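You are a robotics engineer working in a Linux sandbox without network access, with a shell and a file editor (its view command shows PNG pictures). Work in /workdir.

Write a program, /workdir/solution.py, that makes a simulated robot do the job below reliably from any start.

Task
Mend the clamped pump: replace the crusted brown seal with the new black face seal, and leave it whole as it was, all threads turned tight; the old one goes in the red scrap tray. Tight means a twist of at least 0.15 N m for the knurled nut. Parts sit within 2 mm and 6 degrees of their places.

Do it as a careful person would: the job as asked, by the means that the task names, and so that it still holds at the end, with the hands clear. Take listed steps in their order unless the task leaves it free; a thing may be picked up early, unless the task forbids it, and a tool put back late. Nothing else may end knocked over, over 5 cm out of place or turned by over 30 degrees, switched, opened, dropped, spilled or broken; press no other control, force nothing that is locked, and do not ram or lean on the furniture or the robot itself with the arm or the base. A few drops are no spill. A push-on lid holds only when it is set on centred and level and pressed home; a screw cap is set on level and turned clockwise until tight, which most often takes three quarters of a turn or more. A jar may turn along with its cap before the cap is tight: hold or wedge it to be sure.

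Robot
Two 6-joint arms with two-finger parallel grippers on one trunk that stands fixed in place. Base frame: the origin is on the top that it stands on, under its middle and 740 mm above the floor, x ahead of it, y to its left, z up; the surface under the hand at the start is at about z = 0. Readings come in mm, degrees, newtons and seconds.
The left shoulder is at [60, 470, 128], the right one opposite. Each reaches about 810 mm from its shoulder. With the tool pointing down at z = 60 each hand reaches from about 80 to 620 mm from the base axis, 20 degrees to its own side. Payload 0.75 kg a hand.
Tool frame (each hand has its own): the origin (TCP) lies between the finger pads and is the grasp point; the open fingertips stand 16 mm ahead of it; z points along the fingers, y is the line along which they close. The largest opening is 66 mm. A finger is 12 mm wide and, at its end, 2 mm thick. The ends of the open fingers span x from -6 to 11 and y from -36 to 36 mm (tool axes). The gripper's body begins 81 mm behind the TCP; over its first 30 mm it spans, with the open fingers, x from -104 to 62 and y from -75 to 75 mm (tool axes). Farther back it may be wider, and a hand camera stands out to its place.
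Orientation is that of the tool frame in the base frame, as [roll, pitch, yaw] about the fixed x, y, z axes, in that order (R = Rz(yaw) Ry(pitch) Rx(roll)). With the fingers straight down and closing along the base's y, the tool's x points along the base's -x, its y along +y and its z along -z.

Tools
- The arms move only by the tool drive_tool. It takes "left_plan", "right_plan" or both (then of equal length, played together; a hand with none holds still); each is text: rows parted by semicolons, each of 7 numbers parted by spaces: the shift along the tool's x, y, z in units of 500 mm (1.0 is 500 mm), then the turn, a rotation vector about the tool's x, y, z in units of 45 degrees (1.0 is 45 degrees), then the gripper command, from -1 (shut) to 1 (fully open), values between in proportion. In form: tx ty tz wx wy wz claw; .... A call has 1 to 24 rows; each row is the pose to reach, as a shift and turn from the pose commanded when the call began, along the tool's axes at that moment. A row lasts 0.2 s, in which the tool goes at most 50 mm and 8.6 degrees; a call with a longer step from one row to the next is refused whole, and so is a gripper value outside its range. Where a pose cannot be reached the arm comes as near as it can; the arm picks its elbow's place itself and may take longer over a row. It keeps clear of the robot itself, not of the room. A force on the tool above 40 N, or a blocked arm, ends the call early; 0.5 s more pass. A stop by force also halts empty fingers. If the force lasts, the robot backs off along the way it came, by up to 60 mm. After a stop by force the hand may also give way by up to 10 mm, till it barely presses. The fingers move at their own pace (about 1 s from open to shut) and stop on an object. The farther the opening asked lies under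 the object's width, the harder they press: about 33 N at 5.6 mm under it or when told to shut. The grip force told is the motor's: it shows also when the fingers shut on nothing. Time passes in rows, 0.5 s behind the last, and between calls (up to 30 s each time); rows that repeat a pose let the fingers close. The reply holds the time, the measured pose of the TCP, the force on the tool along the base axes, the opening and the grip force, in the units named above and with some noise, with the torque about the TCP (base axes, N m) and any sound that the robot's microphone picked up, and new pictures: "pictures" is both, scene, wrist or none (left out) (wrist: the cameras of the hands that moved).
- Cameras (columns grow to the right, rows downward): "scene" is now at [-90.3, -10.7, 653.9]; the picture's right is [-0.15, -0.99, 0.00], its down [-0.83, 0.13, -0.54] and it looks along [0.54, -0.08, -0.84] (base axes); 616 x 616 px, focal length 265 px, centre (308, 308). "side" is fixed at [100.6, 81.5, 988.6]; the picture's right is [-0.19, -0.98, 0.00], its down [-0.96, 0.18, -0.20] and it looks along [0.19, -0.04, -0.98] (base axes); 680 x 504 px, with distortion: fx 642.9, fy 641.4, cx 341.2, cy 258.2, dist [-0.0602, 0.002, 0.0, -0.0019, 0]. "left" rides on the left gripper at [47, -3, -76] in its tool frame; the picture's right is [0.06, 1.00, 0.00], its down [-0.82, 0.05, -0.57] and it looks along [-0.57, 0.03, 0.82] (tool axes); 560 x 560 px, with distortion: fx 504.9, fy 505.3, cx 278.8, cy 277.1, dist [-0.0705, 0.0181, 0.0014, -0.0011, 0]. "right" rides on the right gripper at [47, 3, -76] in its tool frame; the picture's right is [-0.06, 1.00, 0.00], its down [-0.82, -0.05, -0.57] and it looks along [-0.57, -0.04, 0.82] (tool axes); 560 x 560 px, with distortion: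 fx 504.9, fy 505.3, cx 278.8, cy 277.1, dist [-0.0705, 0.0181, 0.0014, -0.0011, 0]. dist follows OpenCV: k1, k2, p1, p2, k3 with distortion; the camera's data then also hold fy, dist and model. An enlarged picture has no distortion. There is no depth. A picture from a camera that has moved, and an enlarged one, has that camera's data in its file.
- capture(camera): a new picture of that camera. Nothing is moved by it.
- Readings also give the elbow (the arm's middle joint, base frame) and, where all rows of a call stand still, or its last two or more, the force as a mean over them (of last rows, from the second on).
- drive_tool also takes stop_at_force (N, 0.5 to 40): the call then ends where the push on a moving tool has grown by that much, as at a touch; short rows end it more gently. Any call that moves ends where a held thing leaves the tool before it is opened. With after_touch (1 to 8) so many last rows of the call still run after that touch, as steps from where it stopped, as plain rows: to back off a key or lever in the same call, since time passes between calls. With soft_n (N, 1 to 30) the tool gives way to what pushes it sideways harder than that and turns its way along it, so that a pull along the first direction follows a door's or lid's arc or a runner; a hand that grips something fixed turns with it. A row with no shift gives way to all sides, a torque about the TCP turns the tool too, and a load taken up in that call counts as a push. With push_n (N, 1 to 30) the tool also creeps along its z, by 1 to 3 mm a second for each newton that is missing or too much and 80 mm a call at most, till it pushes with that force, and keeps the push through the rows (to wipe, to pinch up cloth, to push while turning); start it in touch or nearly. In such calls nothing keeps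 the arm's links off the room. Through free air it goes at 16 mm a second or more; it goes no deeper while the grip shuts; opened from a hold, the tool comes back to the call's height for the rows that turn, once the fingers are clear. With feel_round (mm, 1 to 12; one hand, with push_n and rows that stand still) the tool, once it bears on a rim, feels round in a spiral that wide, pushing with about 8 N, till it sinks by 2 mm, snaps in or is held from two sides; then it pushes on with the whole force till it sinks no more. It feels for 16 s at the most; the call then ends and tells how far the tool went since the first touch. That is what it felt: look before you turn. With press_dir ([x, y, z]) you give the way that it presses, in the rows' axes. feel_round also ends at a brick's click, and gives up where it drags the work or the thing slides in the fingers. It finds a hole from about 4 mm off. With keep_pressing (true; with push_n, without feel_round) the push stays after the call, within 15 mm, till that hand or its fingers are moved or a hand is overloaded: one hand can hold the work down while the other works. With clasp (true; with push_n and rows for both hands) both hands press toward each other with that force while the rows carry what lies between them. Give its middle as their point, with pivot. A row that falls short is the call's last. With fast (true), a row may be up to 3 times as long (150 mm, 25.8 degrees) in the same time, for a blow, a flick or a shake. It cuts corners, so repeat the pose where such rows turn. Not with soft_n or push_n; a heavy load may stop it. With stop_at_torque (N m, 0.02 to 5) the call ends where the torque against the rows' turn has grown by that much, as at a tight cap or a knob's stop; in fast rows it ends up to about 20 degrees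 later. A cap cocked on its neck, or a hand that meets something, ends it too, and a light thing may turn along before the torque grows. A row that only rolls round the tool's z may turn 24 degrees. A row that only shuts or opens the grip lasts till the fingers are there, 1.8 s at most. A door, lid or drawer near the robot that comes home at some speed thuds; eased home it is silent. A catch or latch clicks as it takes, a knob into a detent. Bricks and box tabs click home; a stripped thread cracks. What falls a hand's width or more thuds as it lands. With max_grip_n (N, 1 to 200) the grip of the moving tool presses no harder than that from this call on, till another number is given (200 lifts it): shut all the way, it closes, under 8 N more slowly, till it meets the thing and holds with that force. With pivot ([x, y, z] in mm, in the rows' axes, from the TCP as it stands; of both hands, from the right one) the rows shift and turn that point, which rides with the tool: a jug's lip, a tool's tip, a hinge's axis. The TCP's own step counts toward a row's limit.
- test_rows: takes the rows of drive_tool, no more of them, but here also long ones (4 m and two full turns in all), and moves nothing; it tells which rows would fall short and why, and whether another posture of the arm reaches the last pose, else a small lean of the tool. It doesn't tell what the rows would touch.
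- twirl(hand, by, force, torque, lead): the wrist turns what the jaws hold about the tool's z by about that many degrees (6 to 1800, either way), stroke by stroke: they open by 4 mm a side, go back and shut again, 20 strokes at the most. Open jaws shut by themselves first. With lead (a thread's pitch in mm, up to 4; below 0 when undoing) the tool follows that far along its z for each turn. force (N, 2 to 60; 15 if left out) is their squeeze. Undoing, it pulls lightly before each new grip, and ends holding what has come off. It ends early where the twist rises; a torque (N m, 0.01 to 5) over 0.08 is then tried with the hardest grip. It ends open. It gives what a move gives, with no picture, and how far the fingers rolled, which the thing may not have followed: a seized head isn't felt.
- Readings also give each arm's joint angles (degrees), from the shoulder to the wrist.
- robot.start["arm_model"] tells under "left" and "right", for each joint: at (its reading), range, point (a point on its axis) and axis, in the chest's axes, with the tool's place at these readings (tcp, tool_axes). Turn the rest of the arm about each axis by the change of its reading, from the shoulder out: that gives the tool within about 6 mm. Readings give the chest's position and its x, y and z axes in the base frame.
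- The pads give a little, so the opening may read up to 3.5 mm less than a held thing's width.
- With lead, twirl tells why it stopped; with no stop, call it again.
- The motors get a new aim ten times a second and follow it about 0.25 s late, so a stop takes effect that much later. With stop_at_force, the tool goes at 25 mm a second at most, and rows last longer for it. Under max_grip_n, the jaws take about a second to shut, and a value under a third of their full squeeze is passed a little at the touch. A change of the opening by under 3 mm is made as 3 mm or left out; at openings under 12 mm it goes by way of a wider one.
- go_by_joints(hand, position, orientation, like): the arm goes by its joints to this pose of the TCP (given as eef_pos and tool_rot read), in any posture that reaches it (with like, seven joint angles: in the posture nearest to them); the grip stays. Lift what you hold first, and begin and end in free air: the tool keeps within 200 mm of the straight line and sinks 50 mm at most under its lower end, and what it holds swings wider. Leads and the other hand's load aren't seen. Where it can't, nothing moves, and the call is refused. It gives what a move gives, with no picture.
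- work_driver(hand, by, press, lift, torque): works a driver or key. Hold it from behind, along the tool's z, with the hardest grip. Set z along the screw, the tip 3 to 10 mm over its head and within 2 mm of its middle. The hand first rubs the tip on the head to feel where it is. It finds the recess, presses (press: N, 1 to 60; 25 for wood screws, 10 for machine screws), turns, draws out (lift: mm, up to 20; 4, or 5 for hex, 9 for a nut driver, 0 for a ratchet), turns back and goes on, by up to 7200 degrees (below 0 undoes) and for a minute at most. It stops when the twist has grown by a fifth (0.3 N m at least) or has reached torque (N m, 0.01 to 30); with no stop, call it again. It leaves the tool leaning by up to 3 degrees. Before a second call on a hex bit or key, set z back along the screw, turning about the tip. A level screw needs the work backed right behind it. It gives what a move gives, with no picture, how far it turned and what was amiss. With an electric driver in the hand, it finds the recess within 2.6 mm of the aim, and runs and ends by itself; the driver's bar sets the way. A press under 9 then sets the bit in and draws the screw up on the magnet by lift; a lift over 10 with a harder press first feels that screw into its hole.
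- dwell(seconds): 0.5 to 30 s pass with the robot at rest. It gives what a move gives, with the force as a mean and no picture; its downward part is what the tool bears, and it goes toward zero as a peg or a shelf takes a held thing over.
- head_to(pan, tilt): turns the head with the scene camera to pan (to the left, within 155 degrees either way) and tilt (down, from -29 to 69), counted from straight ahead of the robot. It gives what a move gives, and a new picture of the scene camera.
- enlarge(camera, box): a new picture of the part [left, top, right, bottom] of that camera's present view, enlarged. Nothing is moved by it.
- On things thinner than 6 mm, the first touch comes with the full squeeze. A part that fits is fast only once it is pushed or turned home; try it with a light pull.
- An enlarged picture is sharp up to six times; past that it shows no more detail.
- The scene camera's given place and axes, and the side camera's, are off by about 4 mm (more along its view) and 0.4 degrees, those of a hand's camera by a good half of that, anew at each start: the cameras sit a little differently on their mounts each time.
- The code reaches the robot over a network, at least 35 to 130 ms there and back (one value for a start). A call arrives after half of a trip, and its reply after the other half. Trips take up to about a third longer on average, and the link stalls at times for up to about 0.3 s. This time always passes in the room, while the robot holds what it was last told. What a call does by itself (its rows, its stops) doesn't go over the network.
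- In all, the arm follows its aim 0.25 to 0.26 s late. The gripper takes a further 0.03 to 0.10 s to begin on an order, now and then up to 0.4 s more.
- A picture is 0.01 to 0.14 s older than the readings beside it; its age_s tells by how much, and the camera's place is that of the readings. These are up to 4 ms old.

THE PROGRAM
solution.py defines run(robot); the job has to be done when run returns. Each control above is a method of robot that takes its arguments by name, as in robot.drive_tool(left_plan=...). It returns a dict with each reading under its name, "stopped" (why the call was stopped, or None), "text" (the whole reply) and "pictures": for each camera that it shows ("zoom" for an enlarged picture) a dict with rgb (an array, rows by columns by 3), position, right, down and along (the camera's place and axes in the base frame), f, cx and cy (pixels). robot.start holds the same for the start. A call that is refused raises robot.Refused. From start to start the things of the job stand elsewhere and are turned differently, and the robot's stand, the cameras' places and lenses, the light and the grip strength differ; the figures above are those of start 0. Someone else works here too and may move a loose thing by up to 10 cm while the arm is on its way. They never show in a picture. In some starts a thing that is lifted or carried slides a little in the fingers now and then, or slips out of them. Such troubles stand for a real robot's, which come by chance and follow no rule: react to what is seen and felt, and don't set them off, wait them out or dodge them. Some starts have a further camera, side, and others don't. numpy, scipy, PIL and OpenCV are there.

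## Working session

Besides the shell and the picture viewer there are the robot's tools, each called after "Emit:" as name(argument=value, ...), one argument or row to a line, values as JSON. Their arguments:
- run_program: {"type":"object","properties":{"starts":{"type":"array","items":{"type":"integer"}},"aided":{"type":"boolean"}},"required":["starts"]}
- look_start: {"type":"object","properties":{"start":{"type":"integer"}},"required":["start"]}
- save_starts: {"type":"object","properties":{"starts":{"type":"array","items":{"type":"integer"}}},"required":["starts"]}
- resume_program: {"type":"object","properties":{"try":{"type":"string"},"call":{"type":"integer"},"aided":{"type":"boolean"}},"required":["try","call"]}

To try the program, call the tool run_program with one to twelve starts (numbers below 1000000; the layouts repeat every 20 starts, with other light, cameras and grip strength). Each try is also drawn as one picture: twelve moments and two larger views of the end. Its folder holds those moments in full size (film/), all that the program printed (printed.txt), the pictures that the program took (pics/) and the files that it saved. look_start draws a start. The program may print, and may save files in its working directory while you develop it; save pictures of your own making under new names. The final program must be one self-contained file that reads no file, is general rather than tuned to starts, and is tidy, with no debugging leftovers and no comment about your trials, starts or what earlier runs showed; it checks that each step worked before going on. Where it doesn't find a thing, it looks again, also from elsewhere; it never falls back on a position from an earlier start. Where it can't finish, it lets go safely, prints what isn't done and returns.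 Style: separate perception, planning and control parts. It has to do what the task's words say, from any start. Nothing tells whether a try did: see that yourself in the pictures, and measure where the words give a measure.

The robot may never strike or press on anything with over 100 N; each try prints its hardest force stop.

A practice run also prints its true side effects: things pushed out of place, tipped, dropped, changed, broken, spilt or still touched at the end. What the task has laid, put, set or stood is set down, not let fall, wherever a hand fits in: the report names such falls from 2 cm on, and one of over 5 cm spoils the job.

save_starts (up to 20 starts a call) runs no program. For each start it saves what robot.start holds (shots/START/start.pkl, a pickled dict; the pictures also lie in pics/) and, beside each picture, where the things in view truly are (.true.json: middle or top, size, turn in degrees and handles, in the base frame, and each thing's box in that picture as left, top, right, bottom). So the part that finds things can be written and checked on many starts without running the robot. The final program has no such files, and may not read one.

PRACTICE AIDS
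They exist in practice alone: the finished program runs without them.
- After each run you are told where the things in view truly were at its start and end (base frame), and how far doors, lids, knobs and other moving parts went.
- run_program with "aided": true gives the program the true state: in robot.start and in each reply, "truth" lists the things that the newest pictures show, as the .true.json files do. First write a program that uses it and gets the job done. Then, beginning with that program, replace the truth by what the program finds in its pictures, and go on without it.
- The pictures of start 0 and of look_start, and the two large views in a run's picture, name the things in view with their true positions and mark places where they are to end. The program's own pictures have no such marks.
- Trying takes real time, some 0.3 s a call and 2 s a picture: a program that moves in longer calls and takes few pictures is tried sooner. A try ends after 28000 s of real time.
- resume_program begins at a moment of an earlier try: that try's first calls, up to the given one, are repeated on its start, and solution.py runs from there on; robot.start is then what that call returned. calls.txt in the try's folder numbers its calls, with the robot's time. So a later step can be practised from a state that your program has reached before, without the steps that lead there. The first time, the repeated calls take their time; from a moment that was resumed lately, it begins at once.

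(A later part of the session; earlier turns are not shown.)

View /workdir/runs/002_start0/pics/004_zoom.png

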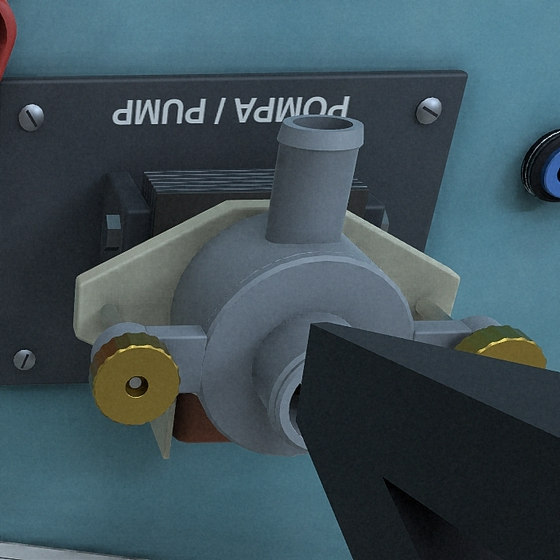

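View /workdir/runs/002_start0/pics/008_zoom.png

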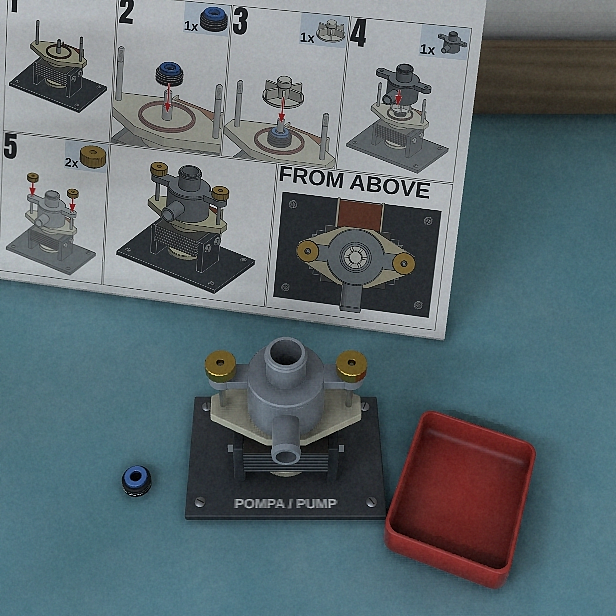

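View /workdir/runs/002_start0/pics/006_zoom.png

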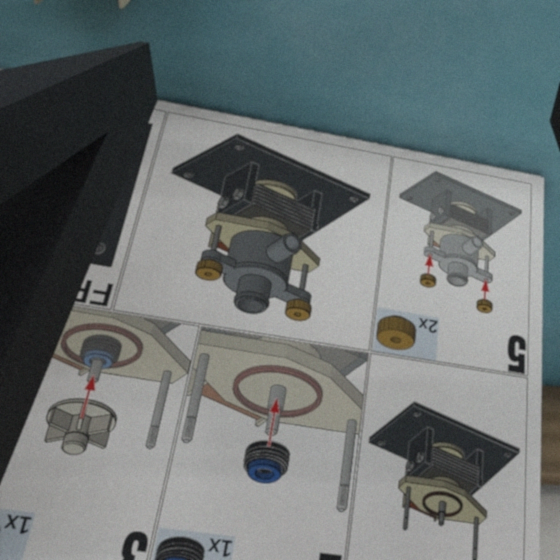

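View /workdir/runs/002_start0/film.png

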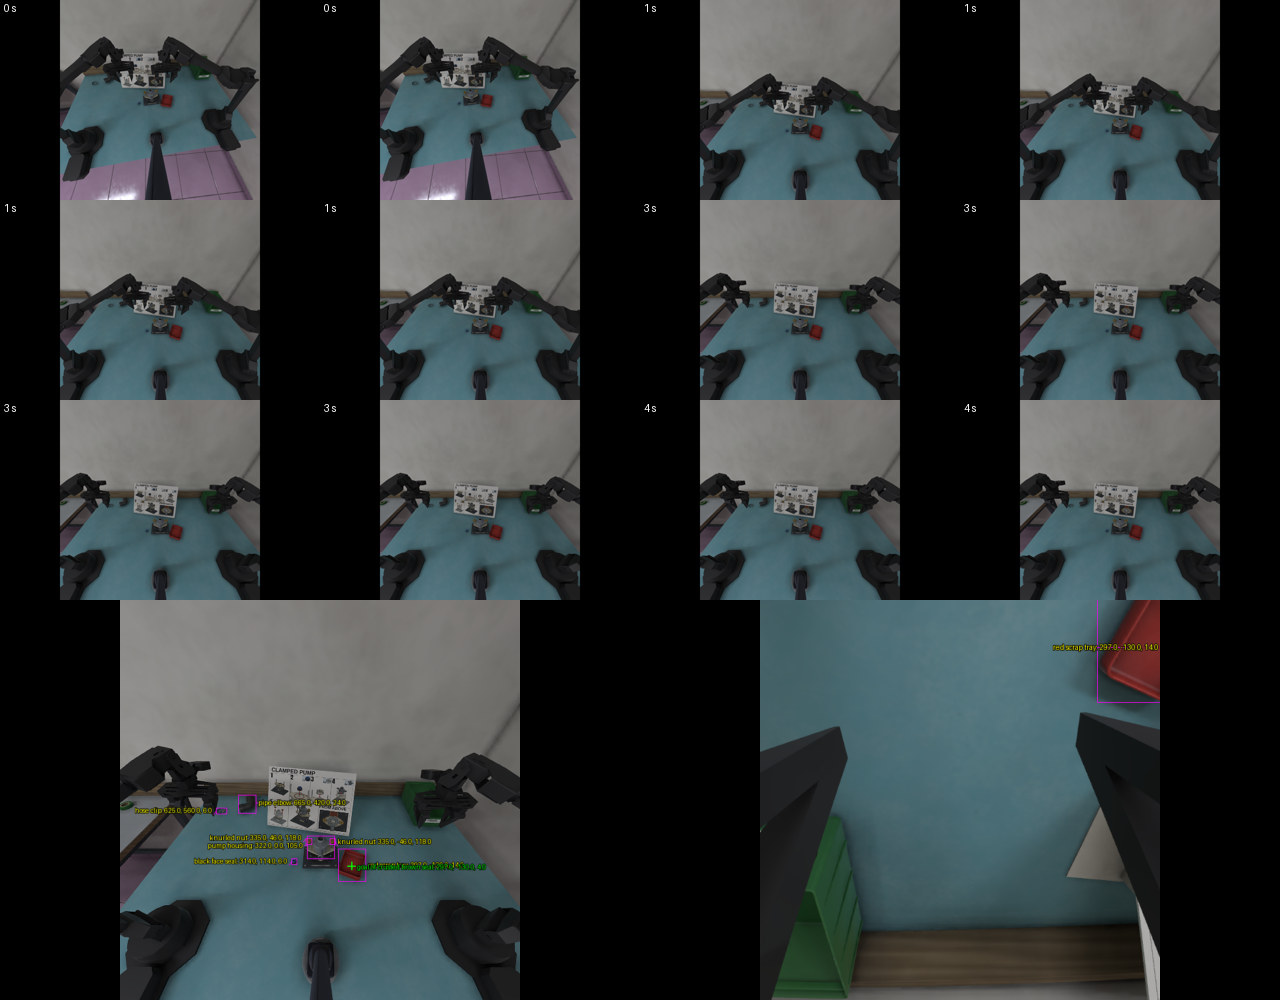

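```bash
cd /workdir; cat > solution.py <<'EOF'
import numpy as np, cv2
from scipy.spatial.transform import Rotation as Rot
def run(robot):
    r = robot.drive_tool(left_plan=';'.join(f'0 {0.08*(i+1)} 0 0 0 0 1' for i in range(6)), right_plan=';'.join(f'0 {-0.08*(i+1)} 0 0 0 0 1' for i in range(6)))
    r = robot.head_to(pan=0, tilt=40)
    for b in ([228,262,278,312],[255,268,300,313],[288,268,333,313],[320,270,370,320],[305,310,360,365],[255,305,310,360]):
        r = robot.enlarge(camera='scene', box=b)
    print(r.keys(), r.get('truth'))
EOF
```

```text
(no output)
```

Emit:
run_program(
  starts=[0],
  aided=true,
)

```text
start 0: the program ran to its end; ended at 4 s after 8 calls; force stops 0; side effects: none; picture: runs/003_start0/film.png
truly, at the start (base frame, mm): black face seal middle [314.0, 114.0, 6.0], turned -96.0 degrees; pump housing middle [322.0, 0.0, 105.0], turned -90.0 degrees; pump impeller middle [335.0, 0.0, 96.0], turned -90.0 degrees; knurled nut middle [335.0, 46.0, 118.0], turned -90.0 degrees; knurled nut middle [335.0, -46.0, 118.0], turned -90.0 degrees; scrap top [297.0, -130.0, 4.0], turned 158.0 degrees; red scrap tray middle [297.0, -130.0, 14.0], turned 158.0 degrees; leaflet middle [580.0, 52.0, 133.0], turned -100.0 degrees
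truly, at the end (base frame, mm): black face seal middle [314.0, 114.0, 6.0], turned -96.0 degrees; pump housing middle [322.0, 0.0, 105.0], turned -90.0 degrees; pump impeller middle [335.0, 0.0, 96.0], turned -90.0 degrees; knurled nut middle [335.0, 46.0, 118.0], turned -90.0 degrees; knurled nut middle [335.0, -46.0, 118.0], turned -90.0 degrees; scrap top [297.0, -130.0, 4.0], turned 158.0 degrees; red scrap tray middle [297.0, -130.0, 14.0], turned 158.0 degrees; pipe elbow middle [665.0, 420.0, 24.0], turned -60.0 degrees; hose clip middle [625.0, 560.0, 6.0], turned -20.0 degrees
dict_keys(['stopped', 'text', '11.20 times; it has an f, cx and cy of its own', 'truth', 'pictures']) [{'name': 'black face seal', 'centre': [314.0, 114.0, 6.0], 'size': [22.0, 22.0, 12.0], 'yaw': -96.0, 'tilt': 0, 'foot_top_z': [0.0, 12.0]}, {'name': 'pump housing', 'centre': [322.0, 0.0, 105.0], 'size': [110.0, 82.0, 62.0], 'yaw': -90.0, 'tilt': 0, 'foot_top_z': [74.0, 136.0]}, {'name': 'pump impeller', 'centre': [335.0, 0.0, 96.0], 'size': [38.0, 38.0, 20.0], 'yaw': -90.0, 'tilt': 0, 'foot_top_z': [86.0, 106.0]}, {'name': 'knurled nut', 'centre': [335.0, 46.0, 118.0], 'size': [22.0, 22.0, 12.0], 'yaw': -90.0, 'tilt': 0, 'foot_top_z': [112.0, 124.0]}, {'name': 'knurled nut', 'centre': [335.0, -46.0, 118.0], 'size': [22.0, 22.0, 12.0], 'yaw': -90.0, 'tilt': 0, 'foot_top_z': [112.0, 124.0]}, {'name': 'scrap', 'top': [297.0, -130.0, 4.0], 'size': [104.0, 84.0], 'yaw': 158.0}, {'name': 'red scrap tray', 'centre': [297.0, -130.0, 14.0], 'size': [110.0, 90.0, 28.0], 'yaw': 158.0, 'tilt': 0, 'foot_top_z': [0.0, 28.0]}, {'name': 'pipe elbow', 'centre': [665.0, 420.0, 24.0], 'size': [95.0, 94.0, 48.0], 'yaw': -60.0, 'tilt': 0, 'foot_top_z': [0.0, 48.0]}, {'name': 'hose clip', 'centre': [625.0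, 560.0, 6.0], 'size': [42.0, 49.0, 12.0], 'yaw': -20.0, 'tilt': 0, 'foot_top_z': [0.0, 12.0]}]
```

```bash
cd /workdir; cat > mont.py <<'EOF'
import sys,cv2,numpy as np
# mont.py out cols size files...
out,cols,size=sys.argv[1],int(sys.argv[2]),int(sys.argv[3])
ims=[]
for f in sys.argv[4:]:
    im=cv2.imread(f); h,w=im.shape[:2]; s=size/max(h,w)
    im=cv2.resize(im,(int(w*s),int(h*s)),interpolation=cv2.INTER_AREA if s<1 else cv2.INTER_CUBIC)
    c=np.zeros((size,size,3),np.uint8); c[:im.shape[0],:im.shape[1]]=im
    cv2.putText(c,f.split('/')[-1][:-4],(4,14),0,0.45,(0,255,255),1)
    ims.append(c)
while len(ims)%cols: ims.append(np.zeros_like(ims[0]))
cv2.imwrite(out,np.vstack([np.hstack(ims[k:k+cols]) for k in range(0,len(ims),cols)]),[cv2.IMWRITE_JPEG_QUALITY,92])
EOF
python3 mont.py v/m.jpg 3 560 runs/003_start0/pics/00*zoom.png
```

```text
(no output)
```

View /workdir/v/m.jpg

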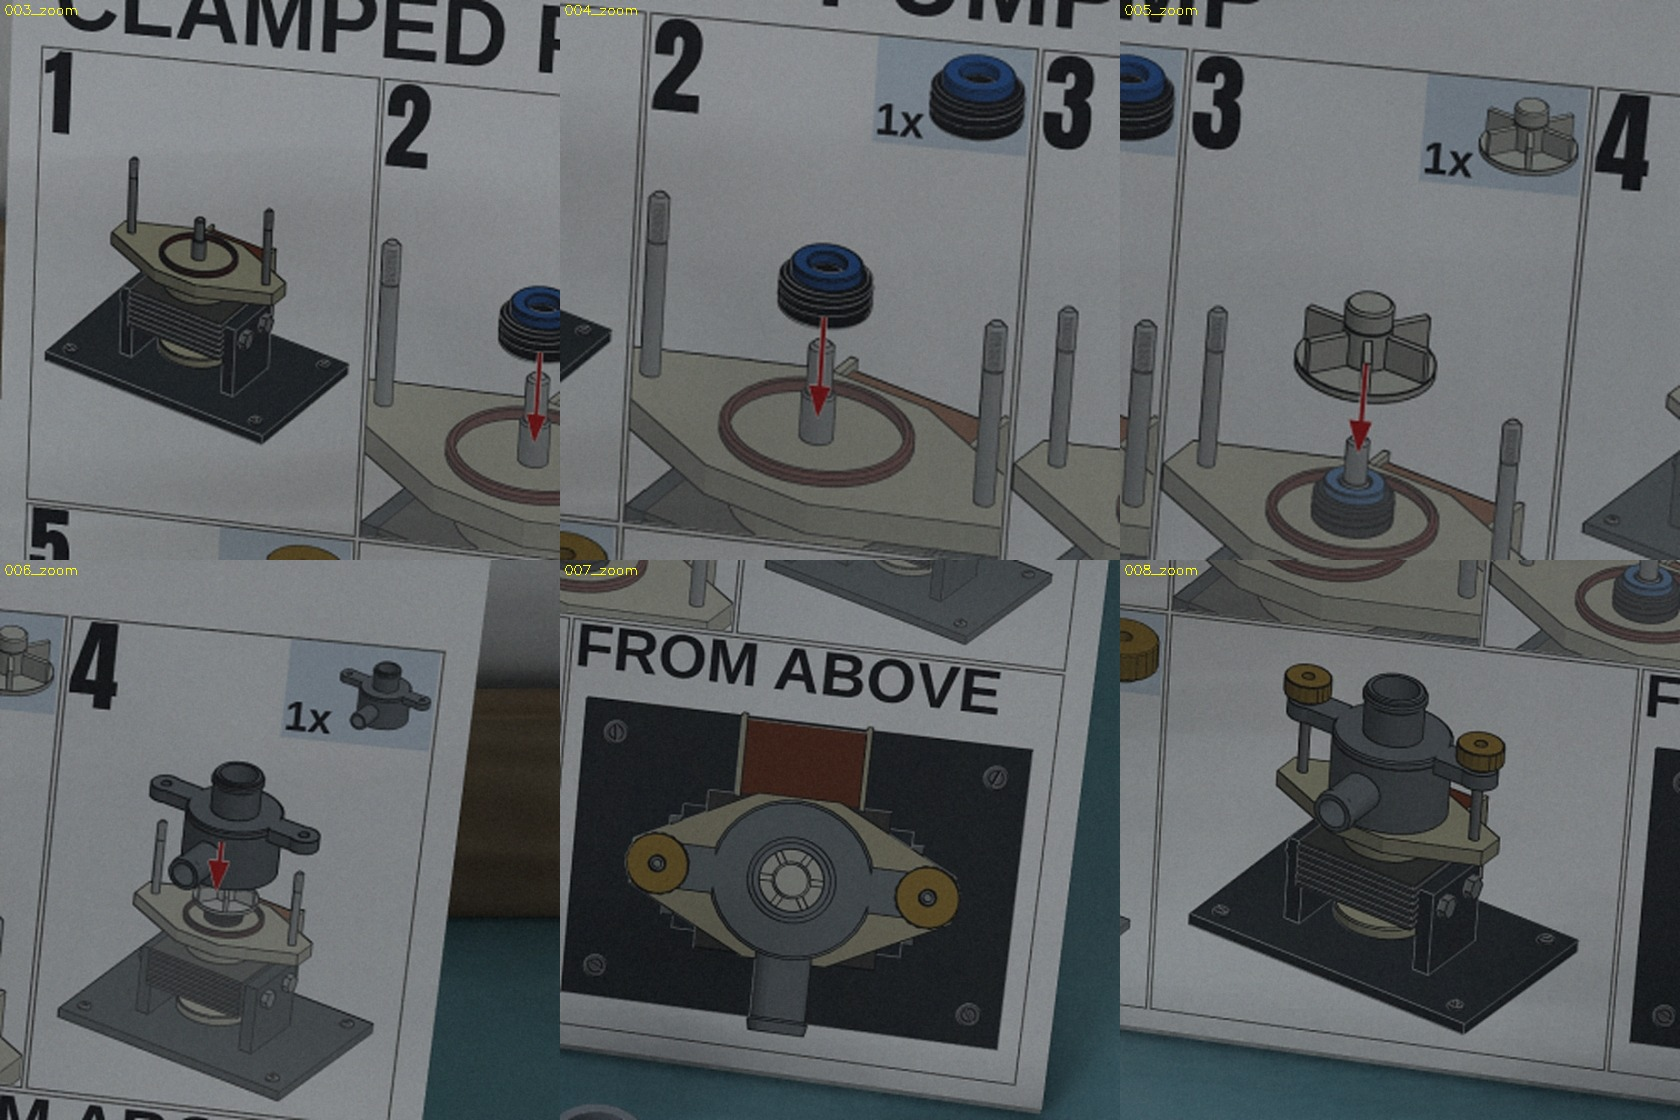

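```bash
cd /workdir; cat > lib0.py <<'EOF'
import numpy as np, cv2, pickle, os, math
from scipy.spatial.transform import Rotation as Rot
np.set_printoptions(precision=2, suppress=True, linewidth=160)
def pose(p, R):
    T=np.eye(4); T[:3,:3]=R; T[:3,3]=p; return T
def Rz(d): return Rot.from_euler('z',d,degrees=True).as_matrix()
def Ry(d): return Rot.from_euler('y',d,degrees=True).as_matrix()
def Rx(d): return Rot.from_euler('x',d,degrees=True).as_matrix()
DOWN=np.diag([-1.,1,-1])
def rv(R): return np.degrees(Rot.from_matrix(R).as_rotvec())
def Rv(v): return Rot.from_rotvec(np.radians(v)).as_matrix()
class Log:
    def __init__(s, robot):
        s.r=robot; s.start=robot.start; s.Refused=robot.Refused; s.log=[]
    def __getattr__(s,n):
        f=getattr(s.r,n)
        def g(**k):
            r=f(**k)
            s.log.append((n,k,{a:b for a,b in r.items() if a!='pictures'}))
            return r
        return g
    def save(s): pickle.dump((s.start,s.log),open('log.pkl','wb'))
class Arm:
    def __init__(s, robot, side):
        s.robot=robot; s.side=side; s.r=robot.start; s.cmd=s.read(); s.claw=1
    def read(s):
        return pose(s.r[s.side+'_eef_pos'], Rot.from_euler('xyz',s.r[s.side+'_tool_rot'],degrees=True).as_matrix())
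    def go(s,T,step=40,turn=8,hold=1,claw=None,**k):
        if claw is not None: s.claw=claw
        D=np.linalg.inv(s.cmd)@T; t=D[:3,3]; w=rv(D[:3,:3])
        n=max(1,math.ceil(max(np.linalg.norm(t)/step,np.linalg.norm(w)/turn)))
        if n+hold>24:
            s.go(s.cmd@pose(t/2,Rv(w/2)),step,turn,0); return s.go(T,step,turn,hold,**k)
        fr=[(i+1)/n for i in range(n)]+[1]*hold
        plan=';'.join(' '.join(f'{v:.6f}' for v in [*(t*f/500),*(w*f/45),s.claw]) for f in fr)
        s.r=s.robot.drive_tool(**{s.side+'_plan':plan},**k); s.cmd=T.copy()
        return s.r
    def show(s,tag=''):
        T=s.read()
        print(tag,'t',s.r['clock'],'err',T[:3,3]-s.cmd[:3,3],rv(T[:3,:3]@s.cmd[:3,:3].T),'F',s.r[s.side+'_force'],'w',s.r[s.side+'_gripper_width'],s.r['stopped'] or '')
EOF
cat lib0.py > solution.py; cat >> solution.py <<'EOF'
def run(robot):
    print(os.getcwd(), os.path.exists('/workdir/lib0.py'))
    robot=Log(robot)
    L=Arm(robot,'left'); R=Arm(robot,'right')
    R.go(pose([270,-350,290],DOWN))
    P=np.array([335,46,170.])
    L.go(pose(P,DOWN)); L.show('arr')
    for k in range(2):
        L.go(L.cmd,hold=2); L.show('wait')
    for ax in range(3):
        for d in [1]*7+[-1]*12+[1]*5:
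            T=L.cmd.copy(); T[ax,3]+=d*1.0
            L.go(T,hold=0)
            print(ax,L.cmd[:3,3]-P,L.read()[:3,3]-P,rv(L.read()[:3,:3]@DOWN.T),L.r['left_force'])
    for yaw,p in [(0,[335,0,230]),(0,[335,46,170]),(0,[335,0,170]),(-90,[335,20,200]),(-90,[335,46,170]),(-45,[335,20,200]),(60,[335,20,200]),(120,[335,20,200])]:
        L.go(pose(p,Rz(yaw)@DOWN),pictures='wrist'); L.show(str(yaw))
        print(L.r['left_joint angles'])
    robot.save()
EOF
```

```text
(no output)
```

Emit:
run_program(
  starts=[0],
  aided=true,
)

```text
start 0: the program ran to its end; ended at 78 s after 84 calls; force stops 0; side effects: none; picture: runs/004_start0/film.png
truly, at the start (base frame, mm): black face seal middle [314.0, 114.0, 6.0], turned -96.0 degrees; pump housing middle [322.0, 0.0, 105.0], turned -90.0 degrees; pump impeller middle [335.0, 0.0, 96.0], turned -90.0 degrees; knurled nut middle [335.0, 46.0, 118.0], turned -90.0 degrees; knurled nut middle [335.0, -46.0, 118.0], turned -90.0 degrees; scrap top [297.0, -130.0, 4.0], turned 158.0 degrees; red scrap tray middle [297.0, -130.0, 14.0], turned 158.0 degrees; leaflet middle [580.0, 52.0, 133.0], turned -100.0 degrees
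truly, at the end (base frame, mm): black face seal middle [314.0, 114.0, 6.0], turned -96.0 degrees; pump housing middle [322.0, 0.0, 105.0], turned -90.0 degrees; pump impeller middle [335.0, 0.0, 96.0], turned -90.0 degrees; knurled nut middle [335.0, 46.0, 118.0], turned -90.0 degrees; knurled nut middle [335.0, -46.0, 118.0], turned -90.0 degrees; scrap top [297.0, -130.0, 4.0], turned 158.0 degrees; red scrap tray middle [297.0, -130.0, 14.0], turned 158.0 degrees; leaflet middle [580.0, 52.0, 133.0], turned -100.0 degrees
, -12.0, 5.9]
2 [0. 0. 1.] [ 0.2 -0.1 -5.2] [0.8 0.4 0.1] [-0.6, 1.4, -2.3]
2 [0. 0. 2.] [ 0.1  0.1 -5. ] [0.9 0.5 0.1] [-3.7, 6.0, -4.8]
2 [0. 0. 3.] [ 0.   0.  -3.1] [0.9 0.5 0.1] [-6.8, 9.1, -5.4]
2 [0. 0. 4.] [ 0.1  0.2 -2.1] [0.8 0.4 0.1] [-5.6, 9.9, -6.5]
2 [0. 0. 5.] [ 0.5 -0.3  1.2] [0.6 0.3 0.1] [-6.5, 11.0, -6.4]
2 [0. 0. 6.] [ 0.5 -0.4  1.6] [0.6 0.3 0.1] [-2.8, 4.7, -3.2]
2 [0. 0. 7.] [ 0.3 -0.1  1.7] [0.7 0.4 0.1] [-0.4, 0.3, -1.4]
2 [0. 0. 6.] [ 0.2 -0.1  2.1] [0.7 0.3 0.1] [-0.6, 2.0, -1.6]
2 [0. 0. 5.] [ 0.5 -0.5  2.1] [0.6 0.3 0.1] [4.6, -6.3, 4.1]
2 [0. 0. 4.] [ 0.5 -0.6  1.8] [0.5 0.2 0.1] [4.6, -6.5, 4.1]
2 [0. 0. 3.] [ 0.8 -1.1  0.9] [0.5 0.2 0.1] [6.2, -8.7, 5.0]
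2 [0. 0. 2.] [ 0.6 -0.5 -0.5] [0.5 0.2 0.1] [6.8, -9.5, 5.1]
2 [0. 0. 1.] [ 0.6 -0.5 -0.8] [0.5 0.2 0.1] [5.3, -8.3, 3.9]
2 [0. 0. 0.] [ 0.7 -1.1 -1.3] [0.5 0.2 0.1] [5.4, -9.5, 5.0]
2 [ 0.  0. -1.] [ 0.9 -1.4 -1.6] [0.4 0.1 0.1] [3.1, -5.6, 4.5]
2 [ 0.  0. -2.] [ 1.  -1.1 -2.4] [0.4 0.1 0.1] [5.1, -8.7, 4.9]
2 [ 0.  0. -3.] [ 1.  -1.  -2.5] [0.4 0.1 0.1] [3.1, -3.8, 1.6]
2 [ 0.  0. -4.] [ 0.5 -0.8 -5.8] [0.6 0.3 0.1] [6.2, -10.1, 4.7]
2 [ 0.  0. -5.] [ 0.9 -0.7 -7. ] [0.5 0.2 0.1] [6.1, -9.6, 4.4]
2 [ 0.  0. -4.] [ 0.8 -0.5 -7.4] [0.6 0.3 0.1] [6.5, -9.9, 4.7]
2 [ 0.  0. -3.] [ 0.8 -0.5 -7.4] [0.6 0.3 0.1] [-0.6, 2.3, -1.4]
2 [ 0.  0. -2.] [ 0.6 -0.2 -7.2] [0.7 0.3 0.1] [-4.1, 6.8, -3.9]
2 [ 0.  0. -1.] [ 0.3  0.4 -7. ] [0.8 0.4 0.1] [-5.4, 6.8, -5.2]
2 [0. 0. 0.] [ 0.2  0.5 -5.8] [0.8 0.4 0.1] [-6.1, 10.9, -6.6]
0 t 63.1 err [  1.1  14.3 -11.1] [-0.3 -0.3 -0. ] F [-2.5, 4.9, -2.0] w 65.9 
[58.8, 48.9, 0.0, 13.8, -0.1, 117.0, 58.7]
0 t 64.5 err [ -1.7   9.1 -19.8] [ 0.4  0.4 -0.1] F [8.9, -16.7, 6.2] w 65.9 
[56.6, 29.3, 0.0, 62.6, 0.1, 88.6, 56.5]
0 t 65.7 err [  0.   13.8 -13.5] [-0. -0.  0.] F [-10.5, 17.7, -5.4] w 65.9 
[58.9, 38.8, 0.0, 45.1, 0.0, 96.1, 58.8]
-90 t 68.9 err [  1.    8.3 -28.9] [1.3  0.6  0.21] F [10.0, -17.2, 4.6] w 65.9 
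[58.1, 37.1, 0.0, 45.4, -0.2, 98.9, -31.8]
-90 t 69.9 err [  0.4   9.6 -26.6] [1.5  0.8  0.21] F [9.2, -14.8, 2.9] w 65.9 
[56.5, 30.5, 0.0, 61.9, -0.2, 89.2, -33.4]
-45 t 71.9 err [  0.7  11.9 -12.7] [-0.14 -0.28 -0.2 ] F [-9.9, 17.0, -8.1] w 65.9 
[57.9, 34.9, 0.0, 46.0, -0.1, 98.8, 12.6]
60 t 75.4 err [  0.7  10.9 -13.8] [-0.1  -0.17 -0.6 ] F [-5.8, 8.4, -3.2] w 65.9 
[57.9, 35.2, 0.0, 45.8, 0.0, 98.8, 117.3]
120 t 77.8 err [  1.6  11.2 -12.9] [-0.13 -0.18 -2.8 ] F [-5.1, 9.2, -4.5] w 65.9 
[57.8, 35.2, 0.0, 45.6, 0.0, 98.9, 174.9]
```

```bash
cd /workdir; head -56 runs/004_start0/printed.txt; ls runs/004_start0; python3 mont.py v/m.jpg 4 460 runs/004_start0/pics/0[1-9]*_left.png runs/004_start0/pics/00[1-9]*_left.png 2>/dev/null || ls runs/004_start0/pics
```

```text
/workdir/runs/004_start0 True
arr t 3.7 err [-1.7  2.7  3.2] [ 0.4  0.2 -0. ] F [-8.1, 13.1, -4.2] w 65.9 
wait t 4.9 err [-1.4  2.   2.7] [ 0.3  0.1 -0. ] F [-7.4, 12.3, -3.4] w 65.9 
wait t 6.1 err [-1.2  1.8  2.8] [ 0.3  0.1 -0. ] F [-6.8, 11.2, -3.8] w 65.9 
0 [1. 0. 0.] [-1.2  1.6  2.9] [ 0.2  0.1 -0. ] [-6.0, 9.1, -2.0]
0 [2. 0. 0.] [-1.   1.2  2.9] [ 0.2  0.1 -0. ] [-9.4, 13.8, -5.2]
0 [3. 0. 0.] [1.5 0.9 2.6] [0.1 0.  0.1] [-9.9, 14.0, -6.1]
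0 [4. 0. 0.] [3.2 0.5 2.8] [ 0.  -0.1  0.1] [-9.4, 14.1, -6.4]
0 [5. 0. 0.] [ 3.9 -0.4  2.6] [ 0.  -0.1  0.1] [-9.8, 14.6, -6.1]
0 [6. 0. 0.] [5.  0.1 2.4] [ 0.  -0.1  0.1] [-9.1, 13.3, -5.1]
0 [7. 0. 0.] [5.7 0.5 2.4] [ 0.  -0.1  0.1] [-8.5, 13.6, -5.5]
0 [6. 0. 0.] [5.8 0.5 2.5] [ 0.  -0.1  0.1] [-8.2, 12.5, -5.5]
0 [5. 0. 0.] [5.8 0.4 2.5] [ 0.  -0.1  0.1] [-3.9, 6.7, -3.1]
0 [4. 0. 0.] [5.3 0.2 2.4] [-0.  -0.1  0. ] [0.0, 0.9, 0.9]
0 [3. 0. 0.] [ 4.8 -0.3  2.1] [-0.  -0.1 -0.1] [0.1, 0.2, 1.5]
0 [2. 0. 0.] [ 4.  -0.8  2.1] [-0.  -0.1 -0.1] [5.0, -6.3, 5.3]
0 [1. 0. 0.] [ 2.8  0.  -1.4] [ 0.4  0.2 -0.1] [5.2, -8.1, 4.5]
0 [0. 0. 0.] [ 1.7 -0.3 -2.1] [ 0.5  0.2 -0. ] [6.7, -8.6, 4.7]
0 [-1.  0.  0.] [ 0.9  0.3 -4.5] [ 0.7  0.4 -0. ] [6.7, -11.4, 4.5]
0 [-2.  0.  0.] [-0.5 -0.1 -5.2] [ 0.8  0.4 -0. ] [8.6, -10.3, 5.0]
0 [-3.  0.  0.] [-1.3  0.5 -7.9] [ 1.   0.5 -0. ] [8.6, -12.5, 4.6]
0 [-4.  0.  0.] [-2.2 -0.1 -7.6] [ 1.   0.5 -0. ] [8.6, -11.1, 4.7]
0 [-5.  0.  0.] [-3.2 -0.7 -8. ] [ 1.   0.5 -0. ] [8.5, -12.3, 5.0]
0 [-4.  0.  0.] [-3.3 -0.6 -8. ] [ 1.   0.5 -0. ] [5.0, -7.8, 2.2]
0 [-3.  0.  0.] [-3.3 -0.7 -7.9] [ 1.   0.5 -0. ] [1.0, -1.4, -0.6]
0 [-2.  0.  0.] [-2.2 -0.4 -7.2] [0.9 0.5 0.1] [-6.6, 7.5, -6.5]
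0 [-1.  0.  0.] [-0.8  0.1 -5.7] [0.8 0.5 0.1] [-6.5, 10.1, -6.3]
0 [0. 0. 0.] [ 0.2  0.4 -4.7] [0.8 0.4 0.1] [-7.2, 9.5, -6.1]
1 [0. 1. 0.] [ 0.4  0.5 -4.5] [0.7 0.4 0.1] [-0.2, 0.4, -1.9]
1 [0. 2. 0.] [ 0.4  0.5 -4.4] [0.7 0.4 0.1] [1.3, -3.3, 1.5]
1 [0. 3. 0.] [ 0.2  1.3 -6.9] [1.  0.5 0.1] [7.5, -12.8, 5.1]
1 [0. 4. 0.] [ 0.9  2.2 -8.3] [1.1  0.6  0.09] [8.0, -13.2, 4.1]
1 [0. 5. 0.] [  0.5   3.4 -10. ] [1.3  0.7  0.09] [9.3, -14.3, 3.9]
1 [0. 6. 0.] [ -0.2   4.5 -12.6] [1.5  0.9  0.09] [9.0, -16.4, 3.6]
1 [0. 7. 0.] [ -0.5   5.4 -12.5] [1.5  0.9  0.09] [10.0, -15.8, 3.9]
1 [0. 6. 0.] [ -0.5   5.4 -12.3] [1.4  0.8  0.09] [2.1, -3.2, -1.8]
1 [0. 5. 0.] [ -0.4   5.3 -12. ] [1.4  0.8  0.09] [-3.1, 3.8, -5.8]
1 [0. 4. 0.] [ -0.4   5.2 -11.6] [1.4  0.8  0.09] [-1.6, 1.6, -4.3]
1 [0. 3. 0.] [ 0.7  3.8 -7.5] [1.  0.5 0.1] [-4.1, 7.4, -5.5]
1 [0. 2. 0.] [ 0.9  3.6 -6.3] [0.9 0.5 0.1] [-5.5, 9.8, -5.9]
1 [0. 1. 0.] [ 1.2  2.5 -3.4] [0.6 0.3 0.1] [-6.3, 11.1, -5.3]
1 [0. 0. 0.] [ 1.2  2.3 -3.1] [0.6 0.3 0.1] [-6.4, 9.5, -6.0]
1 [ 0. -1.  0.] [ 0.8  1.8 -2.4] [ 0.5  0.2 -0. ] [-6.9, 12.2, -6.7]
1 [ 0. -2.  0.] [ 0.4  0.4 -0.8] [ 0.3  0.1 -0. ] [-8.3, 12.4, -6.1]
1 [ 0. -3.  0.] [ 0.8 -0.2  1.6] [ 0.1 -0.1  0. ] [-8.3, 14.6, -6.4]
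1 [ 0. -4.  0.] [ 0.  -2.1  2.2] [ 0.  -0.1  0. ] [-9.6, 14.9, -6.0]
1 [ 0. -5.  0.] [ 0.2 -3.4  2.7] [ 0.  -0.1  0. ] [-9.3, 14.4, -6.6]
1 [ 0. -4.  0.] [ 0.2 -3.5  2.8] [ 0.  -0.1  0. ] [-3.6, 5.9, -2.1]
1 [ 0. -3.  0.] [ 0.2 -3.4  2.6] [ 0.  -0.1  0. ] [3.8, -6.1, 5.4]
1 [ 0. -2.  0.] [-0.4 -2.4 -1.2] [ 0.4  0.1 -0. ] [5.2, -9.5, 5.2]
1 [ 0. -1.  0.] [ 0.2 -1.4 -3. ] [0.5 0.2 0.1] [6.0, -10.4, 5.2]
1 [0. 0. 0.] [-0.1 -0.3 -5.2] [0.8 0.4 0.1] [7.8, -12.0, 5.9]
2 [0. 0. 1.] [ 0.2 -0.1 -5.2] [0.8 0.4 0.1] [-0.6, 1.4, -2.3]
2 [0. 0. 2.] [ 0.1  0.1 -5. ] [0.9 0.5 0.1] [-3.7, 6.0, -4.8]
2 [0. 0. 3.] [ 0.   0.  -3.1] [0.9 0.5 0.1] [-6.8, 9.1, -5.4]
2 [0. 0. 4.] [ 0.1  0.2 -2.1] [0.8 0.4 0.1] [-5.6, 9.9, -6.5]
calls.txt
film
film.png
log.pkl
pics
printed.txt
solution.py
000_left.json
000_left.png
000_right.json
000_right.png
000_scene.json
000_scene.png
000_side.json
000_side.png
088_left.json
088_left.png
089_left.json
089_left.png
090_left.json
090_left.png
092_left.json
092_left.png
093_left.json
093_left.png
094_left.json
094_left.png
096_left.json
096_left.png
097_left.json
097_left.png
```

```bash
cd /workdir; python3 mont.py v/m.jpg 4 460 runs/004_start0/pics/0[89]*_left.png; tail -12 runs/004_start0/calls.txt; python3 -c "
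import pickle
s,l=pickle.load(open('runs/004_start0/log.pkl','rb'))
print(l[-8][2]['text']); print(l[-1][2]['text'])"
```

```text
73 59.5 s drive_tool
74 60.3 s drive_tool
75 61.0 s drive_tool
76 61.8 s drive_tool
77 63.1 s drive_tool
78 64.5 s drive_tool
79 65.7 s drive_tool
80 68.9 s drive_tool
81 69.9 s drive_tool
82 71.9 s drive_tool
83 75.4 s drive_tool
84 77.8 s drive_tool
clock: 63.1
left_eef_pos: [336.1, 14.3, 218.9]
left_tool_rot: [-179.7, 0.3, -180.0]
left_force: [-2.5, 4.9, -2.0]
left_wrist_torque: [-0.21, -0.1, -0.05]
left_gripper_width: 65.9
left_grasp_force: 0.0
left_joint angles: [58.8, 48.9, 0.0, 13.8, -0.1, 117.0, 58.7]
left_elbow: [196.9, 242.9, 281.1]
left hand out of reach, approached as far as the arm can: row 2 (row 2: the arm is stretched; short by 18.0 mm and 0.0 degrees)
right_eef_pos: [268.0, -349.5, 291.6]
right_tool_rot: [179.6, -0.3, 179.8]
right_force: [1.3, 1.1, 0.7]
right_wrist_torque: [0.0, -0.04, -0.02]
right_gripper_width: 65.9
right_grasp_force: 0.0
right_joint angles: [29.7, -21.2, 0.0, 99.2, 0.5, 102.0, 30.0]
right_elbow: [14.2, -496.0, 429.0]
left joints allow a turn about the tool's z of: [230.0, -110.0]
chest position: [-0.1, -0.2, 128.0]
chest axes: [[1.0, 0.0, 0.0], [0.0, 1.0, 0.0], [0.0, 0.0, 1.0]]
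head pan, tilt: [-8.8, 57.2]
clock: 77.8
left_eef_pos: [336.6, 31.2, 187.1]
left_tool_rot: [-179.9, -0.2, -62.8]
left_force: [-5.1, 9.2, -4.5]
left_wrist_torque: [-0.17, -0.16, -0.01]
left_gripper_width: 65.9
left_grasp_force: 0.1
left_joint angles: [57.8, 35.2, 0.0, 45.6, 0.0, 98.9, 174.9]
left_elbow: [177.9, 282.2, 338.8]
right_eef_pos: [267.8, -349.6, 291.9]
right_tool_rot: [179.6, -0.2, 179.8]
right_force: [0.3, 0.1, -0.3]
right_wrist_torque: [0.01, -0.02, 0.0]
right_gripper_width: 65.9
right_grasp_force: 0.0
right_joint angles: [29.7, -21.2, 0.0, 99.2, 0.5, 102.0, 30.0]
right_elbow: [14.2, -496.0, 429.0]
left joints allow a turn about the tool's z of: [350.0, 0.0]
chest position: [-0.1, -0.2, 128.0]
chest axes: [[1.0, 0.0, 0.0], [0.0, 1.0, 0.0], [0.0, 0.0, 1.0]]
head pan, tilt: [-8.8, 57.2]
```

View /workdir/v/m.jpg

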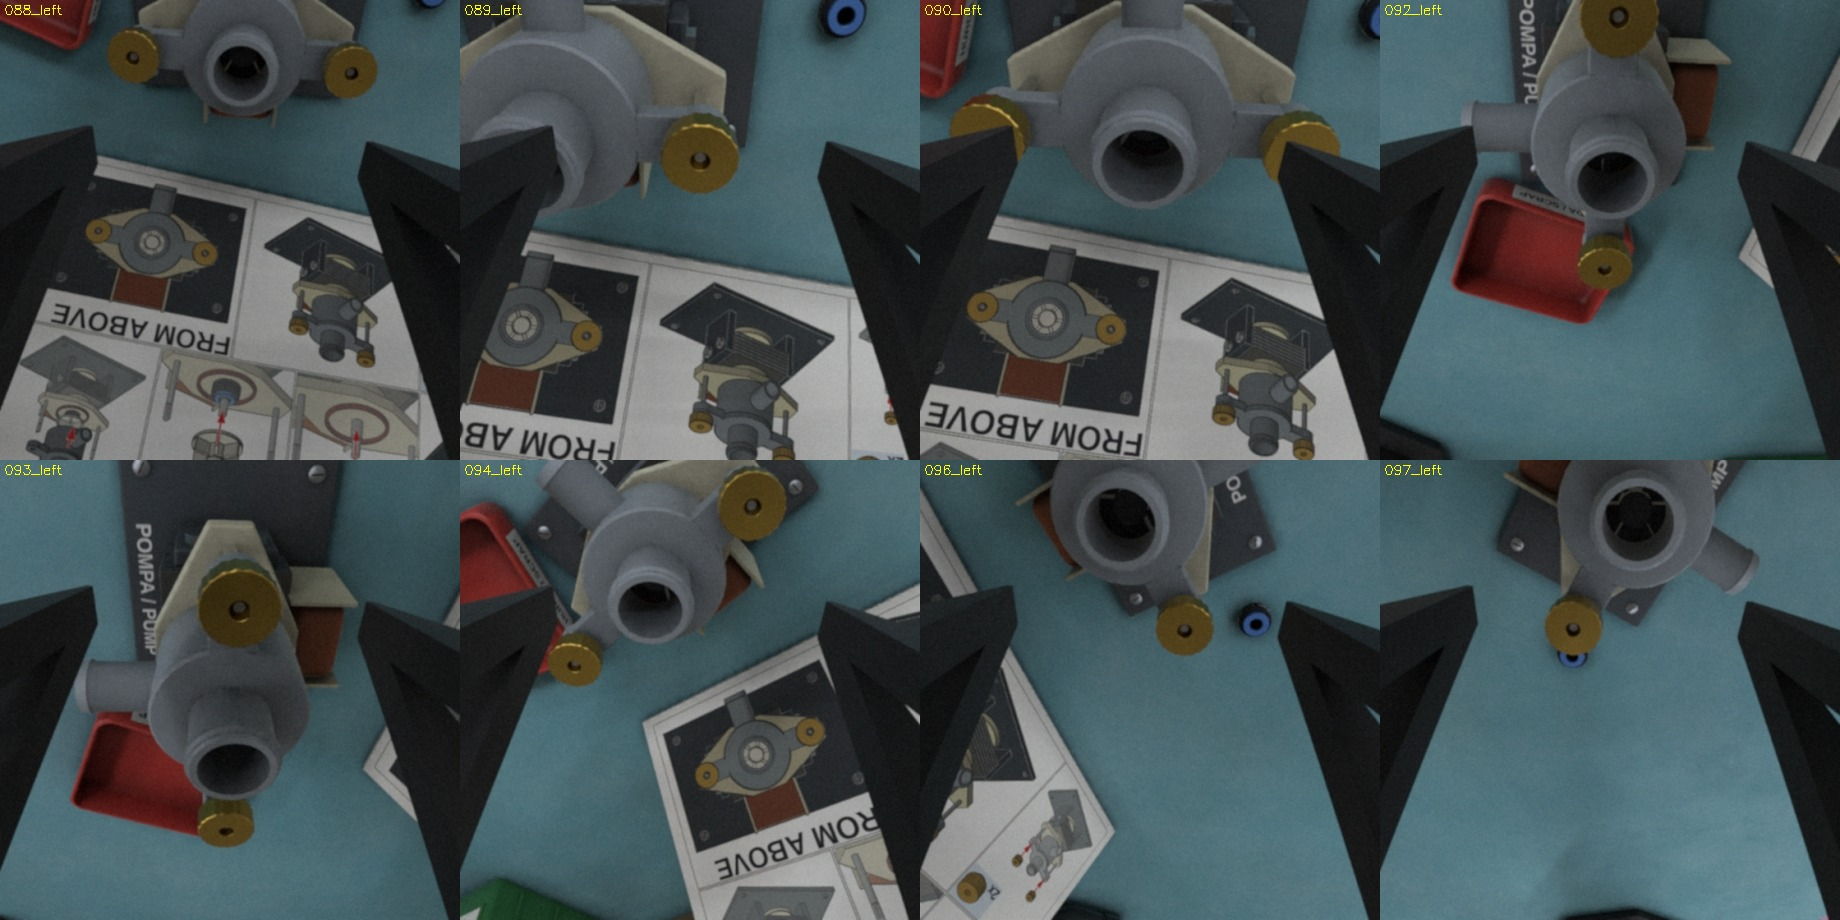

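```bash
cd /workdir; cat > kin0.py <<'EOF'
from lib0 import *
class Chain:
    def __init__(s, start, side):
        m=start['arm_model'][side]; keep=[i for i,r in enumerate(m['range']) if r[1]>r[0]]
        s.keep=keep
        s.at=np.array(m['at'])[keep]; s.range=np.array(m['range'])[keep]
        c=np.array(start['chest position'])
        s.pt=np.array(m['point'])[keep]+c; ax=np.array(m['axis'])[keep]; s.ax=ax/np.linalg.norm(ax,axis=1)[:,None]
        s.T0=pose(np.array(m['tcp'])+c, Rot.from_matrix(np.array(m['tool_axes']).T).as_matrix())
    def fk(s,q):
        T=np.eye(4); P=[];A=[]
        for p,a,d in zip(s.pt,s.ax,q-s.at):
            P.append(T[:3,:3]@p+T[:3,3]); A.append(T[:3,:3]@a)
            R=Rv(a*d); T=T@pose(p-R@p,R)
        T=T@s.T0; P=np.array(P);A=np.array(A)
        J=np.vstack([np.cross(A,T[:3,3]-P).T*np.pi/180,A.T])
        return T,J
    def ik(s,T,q):
        q=q.copy()
        for _ in range(30):
            F,J=s.fk(q); e=np.r_[T[:3,3]-F[:3,3],rv(T[:3,:3]@F[:3,:3].T)]
            if abs(e).max()<1e-4: break
            d=np.linalg.solve(J.T@J+1e-4*np.eye(6),J.T@e); q+=d*min(1,15/abs(d).max())
        return q
def readT(r,side): return pose(r[side+'_eef_pos'], Rot.from_euler('xyz',r[side+'_tool_rot'],degrees=True).as_matrix())
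EOF
cat > an1.py <<'EOF'
from kin0 import *
s,l=pickle.load(open('runs/004_start0/log.pkl','rb'))
C=Chain(s,'left'); cmd=readT(s,'left')
rows=[]
for n,k,r in l:
    if 'left_plan' in k:
        v=np.array(k['left_plan'].split(';')[-1].split(),float)
        cmd=cmd@pose(v[:3]*500,Rv(v[3:6]*45))
    if 'out of reach' in r['text']: print('OOR')
    q=np.array(r['left_joint angles'])[C.keep]
    T=readT(r,'left'); F,J=C.fk(q)
    qi=C.ik(T,q); qc=C.ik(cmd,q)
    tau=J[:3].T@np.array(r['left_force'])*180/np.pi/1000+J[3:].T@np.array(r['left_wrist_torque'])
    rows.append(np.r_[qc-q,tau])
    if len(rows)<32 or len(rows)>76: print(F[:3,3]-T[:3,3], qc-q, tau)
rows=np.array(rows[1:76])
for j in range(6):
    A=np.c_[rows[:,j],np.ones(len(rows))]; x=np.linalg.lstsq(A,rows[:,6+j],rcond=None)[0]
    print(j,x,'K Nm/rad',-x[0]*57.3,np.std(A@x-rows[:,6+j]),rows[:,j].min(),rows[:,j].max())
EOF
python3 an1.py
```

```text
[0.23 0.05 0.1 ] [ 0.04  0.01 -0.03 -0.04  0.07 -0.02] [ 0.1  -0.33 -0.84  0.04 -0.36  0.01]
[0.07 0.06 0.29] [ 0.    0.46 -0.1   0.03 -0.72 -0.04] [-0.15  1.66  4.32 -0.04  3.32 -0.02]
[0.16 0.16 0.95] [ 0.    0.36  0.1   0.03 -0.72 -0.04] [-0.24  1.28  3.85 -0.08  3.09 -0.01]
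[-0.    0.29 -0.03] [ 0.    0.26  0.1   0.03 -0.72 -0.04] [-0.21  1.5   3.7  -0.04  2.79  0.01]
[-0.56 -0.25  0.39] [-0.19  0.4  -0.05  0.03 -0.62 -0.14] [0.01 0.75 2.81 0.04 2.41 0.04]
[-0.55 -0.18  0.03] [-0.29  0.45 -0.2   0.03 -0.52 -0.23] [ 0.21  1.89  4.61  0.1   3.35 -0.01]
[0.16 0.03 0.3 ] [-0.08  0.3   0.05  0.03 -0.42 -0.23] [0.27 2.23 4.84 0.15 3.33 0.04]
[-0.   -0.31  0.06] [-0.08  0.14  0.3   0.03 -0.42 -0.22] [0.02 2.25 4.73 0.07 3.15 0.04]
[-0.08 -0.36 -0.31] [-0.17 -0.01  0.45  0.03 -0.41 -0.21] [0.05 2.06 4.72 0.02 3.25 0.04]
[-0.44 -0.37 -0.11] [-0.16  0.14  0.2   0.03 -0.31 -0.21] [0.1  1.73 4.27 0.07 3.07 0.04]
[-0.38 -0.32 -0.47] [-0.16  0.19  0.04  0.03 -0.3  -0.2 ] [-0.18  1.92  4.35 -0.07  3.03 -0.03]
[-0.48 -0.32 -0.57] [-0.06  0.04  0.3   0.03 -0.41 -0.11] [-0.02  1.86  4.05  0.03  2.71 -0.01]
[-0.48 -0.22 -0.57] [ 0.03 -0.11  0.55  0.03 -0.51 -0.01] [-0.22  1.08  2.16 -0.08  1.39 -0.01]
[ 0.22 -0.31 -0.47] [ 0.12 -0.26  0.8   0.03 -0.52  0.08] [-0.2  -0.5  -0.14 -0.07  0.14 -0.05]
[-0.02 -0.3  -0.17] [ 0.12 -0.4   1.05  0.03 -0.62  0.17] [-0.08 -0.74 -0.4  -0.03  0.05 -0.02]
[ 0.04 -0.28 -0.17] [ 0.11 -0.55  1.3   0.03 -0.72  0.17] [-0.38 -2.18 -2.86 -0.08 -1.44  0.01]
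[-0.38 -0.24  0.56] [ 0.11 -0.6   0.85  0.03 -0.62  0.16] [ 0.07 -1.66 -2.87  0.04 -1.69 -0.03]
[-0.17 -0.18  0.22] [ 0.1  -0.74  0.9   0.03 -0.62  0.16] [-0.43 -1.68 -3.13 -0.18 -1.9  -0.03]
[-0.63 -0.48  0.54] [ 0.1  -0.89  0.74  0.03 -0.62  0.15] [ 0.3  -1.52 -3.53  0.14 -2.37 -0.  ]
[-0.13 -0.3   0.2 ] [ 0.09 -1.03  0.78  0.03 -0.62  0.15] [-0.77 -1.77 -3.71 -0.3  -2.38 -0.05]
[-0.57 -0.6  -0.22] [ 0.09 -1.17  0.42  0.03 -0.42  0.15] [-0.2  -1.56 -3.99 -0.06 -2.76 -0.03]
[-0.45 -0.43  0.36] [ 0.08 -1.21  0.66  0.03 -0.51  0.14] [-0.6  -1.68 -3.83 -0.22 -2.57 -0.02]
[-0.37 -0.02  0.24] [ 0.08 -1.35  0.79  0.03 -0.61  0.14] [-0.24 -1.81 -4.11 -0.09 -2.76 -0.03]
[-0.27 -0.12  0.24] [-0.02 -1.21  0.56  0.03 -0.51 -0.06] [ 0.02 -0.66 -2.28  0.02 -1.71 -0.02]
[-0.27 -0.02  0.14] [-0.11 -1.07  0.32  0.03 -0.42 -0.15] [-0.07  0.37 -0.14 -0.   -0.33  0.03]
[-0.27 -0.41  0.48] [-0.11 -0.93  0.28  0.03 -0.32 -0.25] [0.73 2.65 3.51 0.3  1.67 0.03]
[-0.21  0.08  0.02] [-0.   -0.79  0.24  0.03 -0.42 -0.15] [-0.04  2.48  3.86 -0.    2.12  0.03]
[-0.13 -0.27  0.58] [ 0.   -0.64  0.3   0.03 -0.42 -0.14] [0.4  2.35 3.74 0.2  2.08 0.04]
[-0.33 -0.37  0.38] [-0.06 -0.86  0.67  0.03 -0.57 -0.2 ] [-0.03  0.83  0.54 -0.03 -0.03  0.  ]
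[-0.33 -0.37  0.28] [-0.12 -1.08  1.04  0.03 -0.73 -0.27] [ 0.33 -0.49 -0.96  0.12 -0.56  0.03]
[-0.64 -0.38  0.18] [-0.18 -1.3   0.91  0.03 -0.67 -0.23] [ 0.32 -1.77 -4.03  0.16 -2.66  0.02]
OOR
[ 0.14 -0.12 -0.68] [ 0.84 -0.41  0.    0.14  0.64  0.91] [-0.17  0.34  0.64 -0.03  0.87 -0.05]
[-0.18 -0.23  0.64] [ 0.4   1.76 -6.6  -0.07  4.38  0.46] [ 0.86 -2.58 -5.73  0.4  -3.68  0.01]
[ 0.08 -0.1   0.16] [  0.74   5.66 -12.91   0.04   7.28   0.8 ] [-0.04  1.98  4.76  0.04  3.8  -0.04]
[-0.24 -0.52 -0.23] [  0.45   2.82 -10.76   0.17   6.58   0.3 ] [ 0.29 -1.8  -4.79  0.07 -4.2   0.03]
[-0.27 -0.51  0.68] [ 0.51  0.56 -5.91  0.17  3.79  0.37] [ 0.24 -0.89 -4.28  0.04 -3.19  0.02]
[-0.37 -0.55  0.42] [  0.65   5.03 -11.37   0.11   6.69   0.9 ] [-0.35  2.75  5.13 -0.18  3.66  0.01]
[-0.24 -0.32 -0.15] [  0.64   4.68 -11.08   0.04   6.59   1.21] [0.18 0.81 2.26 0.02 1.79 0.05]
[-0.35 -0.29 -0.02] [  0.75   4.66 -10.85  -0.     6.45   3.6 ] [-0.29  1.48  2.7  -0.16  1.87 -0.01]
0 [-1.37 -0.06] K Nm/rad 78.54565232409398 0.24638905412396178 -0.28745153412394586 0.20233698920868903
1 [1.39 1.16] K Nm/rad -79.66280972848264 1.5383342756090692 -1.8512009802175555 0.46143463910858173
2 [-5.37  2.63] K Nm/rad 307.7453958541573 2.2016576106376426 -0.582136923625562 1.4303355357896166
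3 [-0.09  0.01] K Nm/rad 5.318579380945589 0.11106844652226036 0.031880241105696344 0.13234067350095788
4 [4.96 2.5 ] K Nm/rad -284.0375824607379 1.8470029976903395 -1.021262008136361 0.08686046062014441
5 [-0.13 -0.  ] K Nm/rad 7.67944236102276 0.021841217553289556 -0.2790092059755338 0.24361228040293526
```

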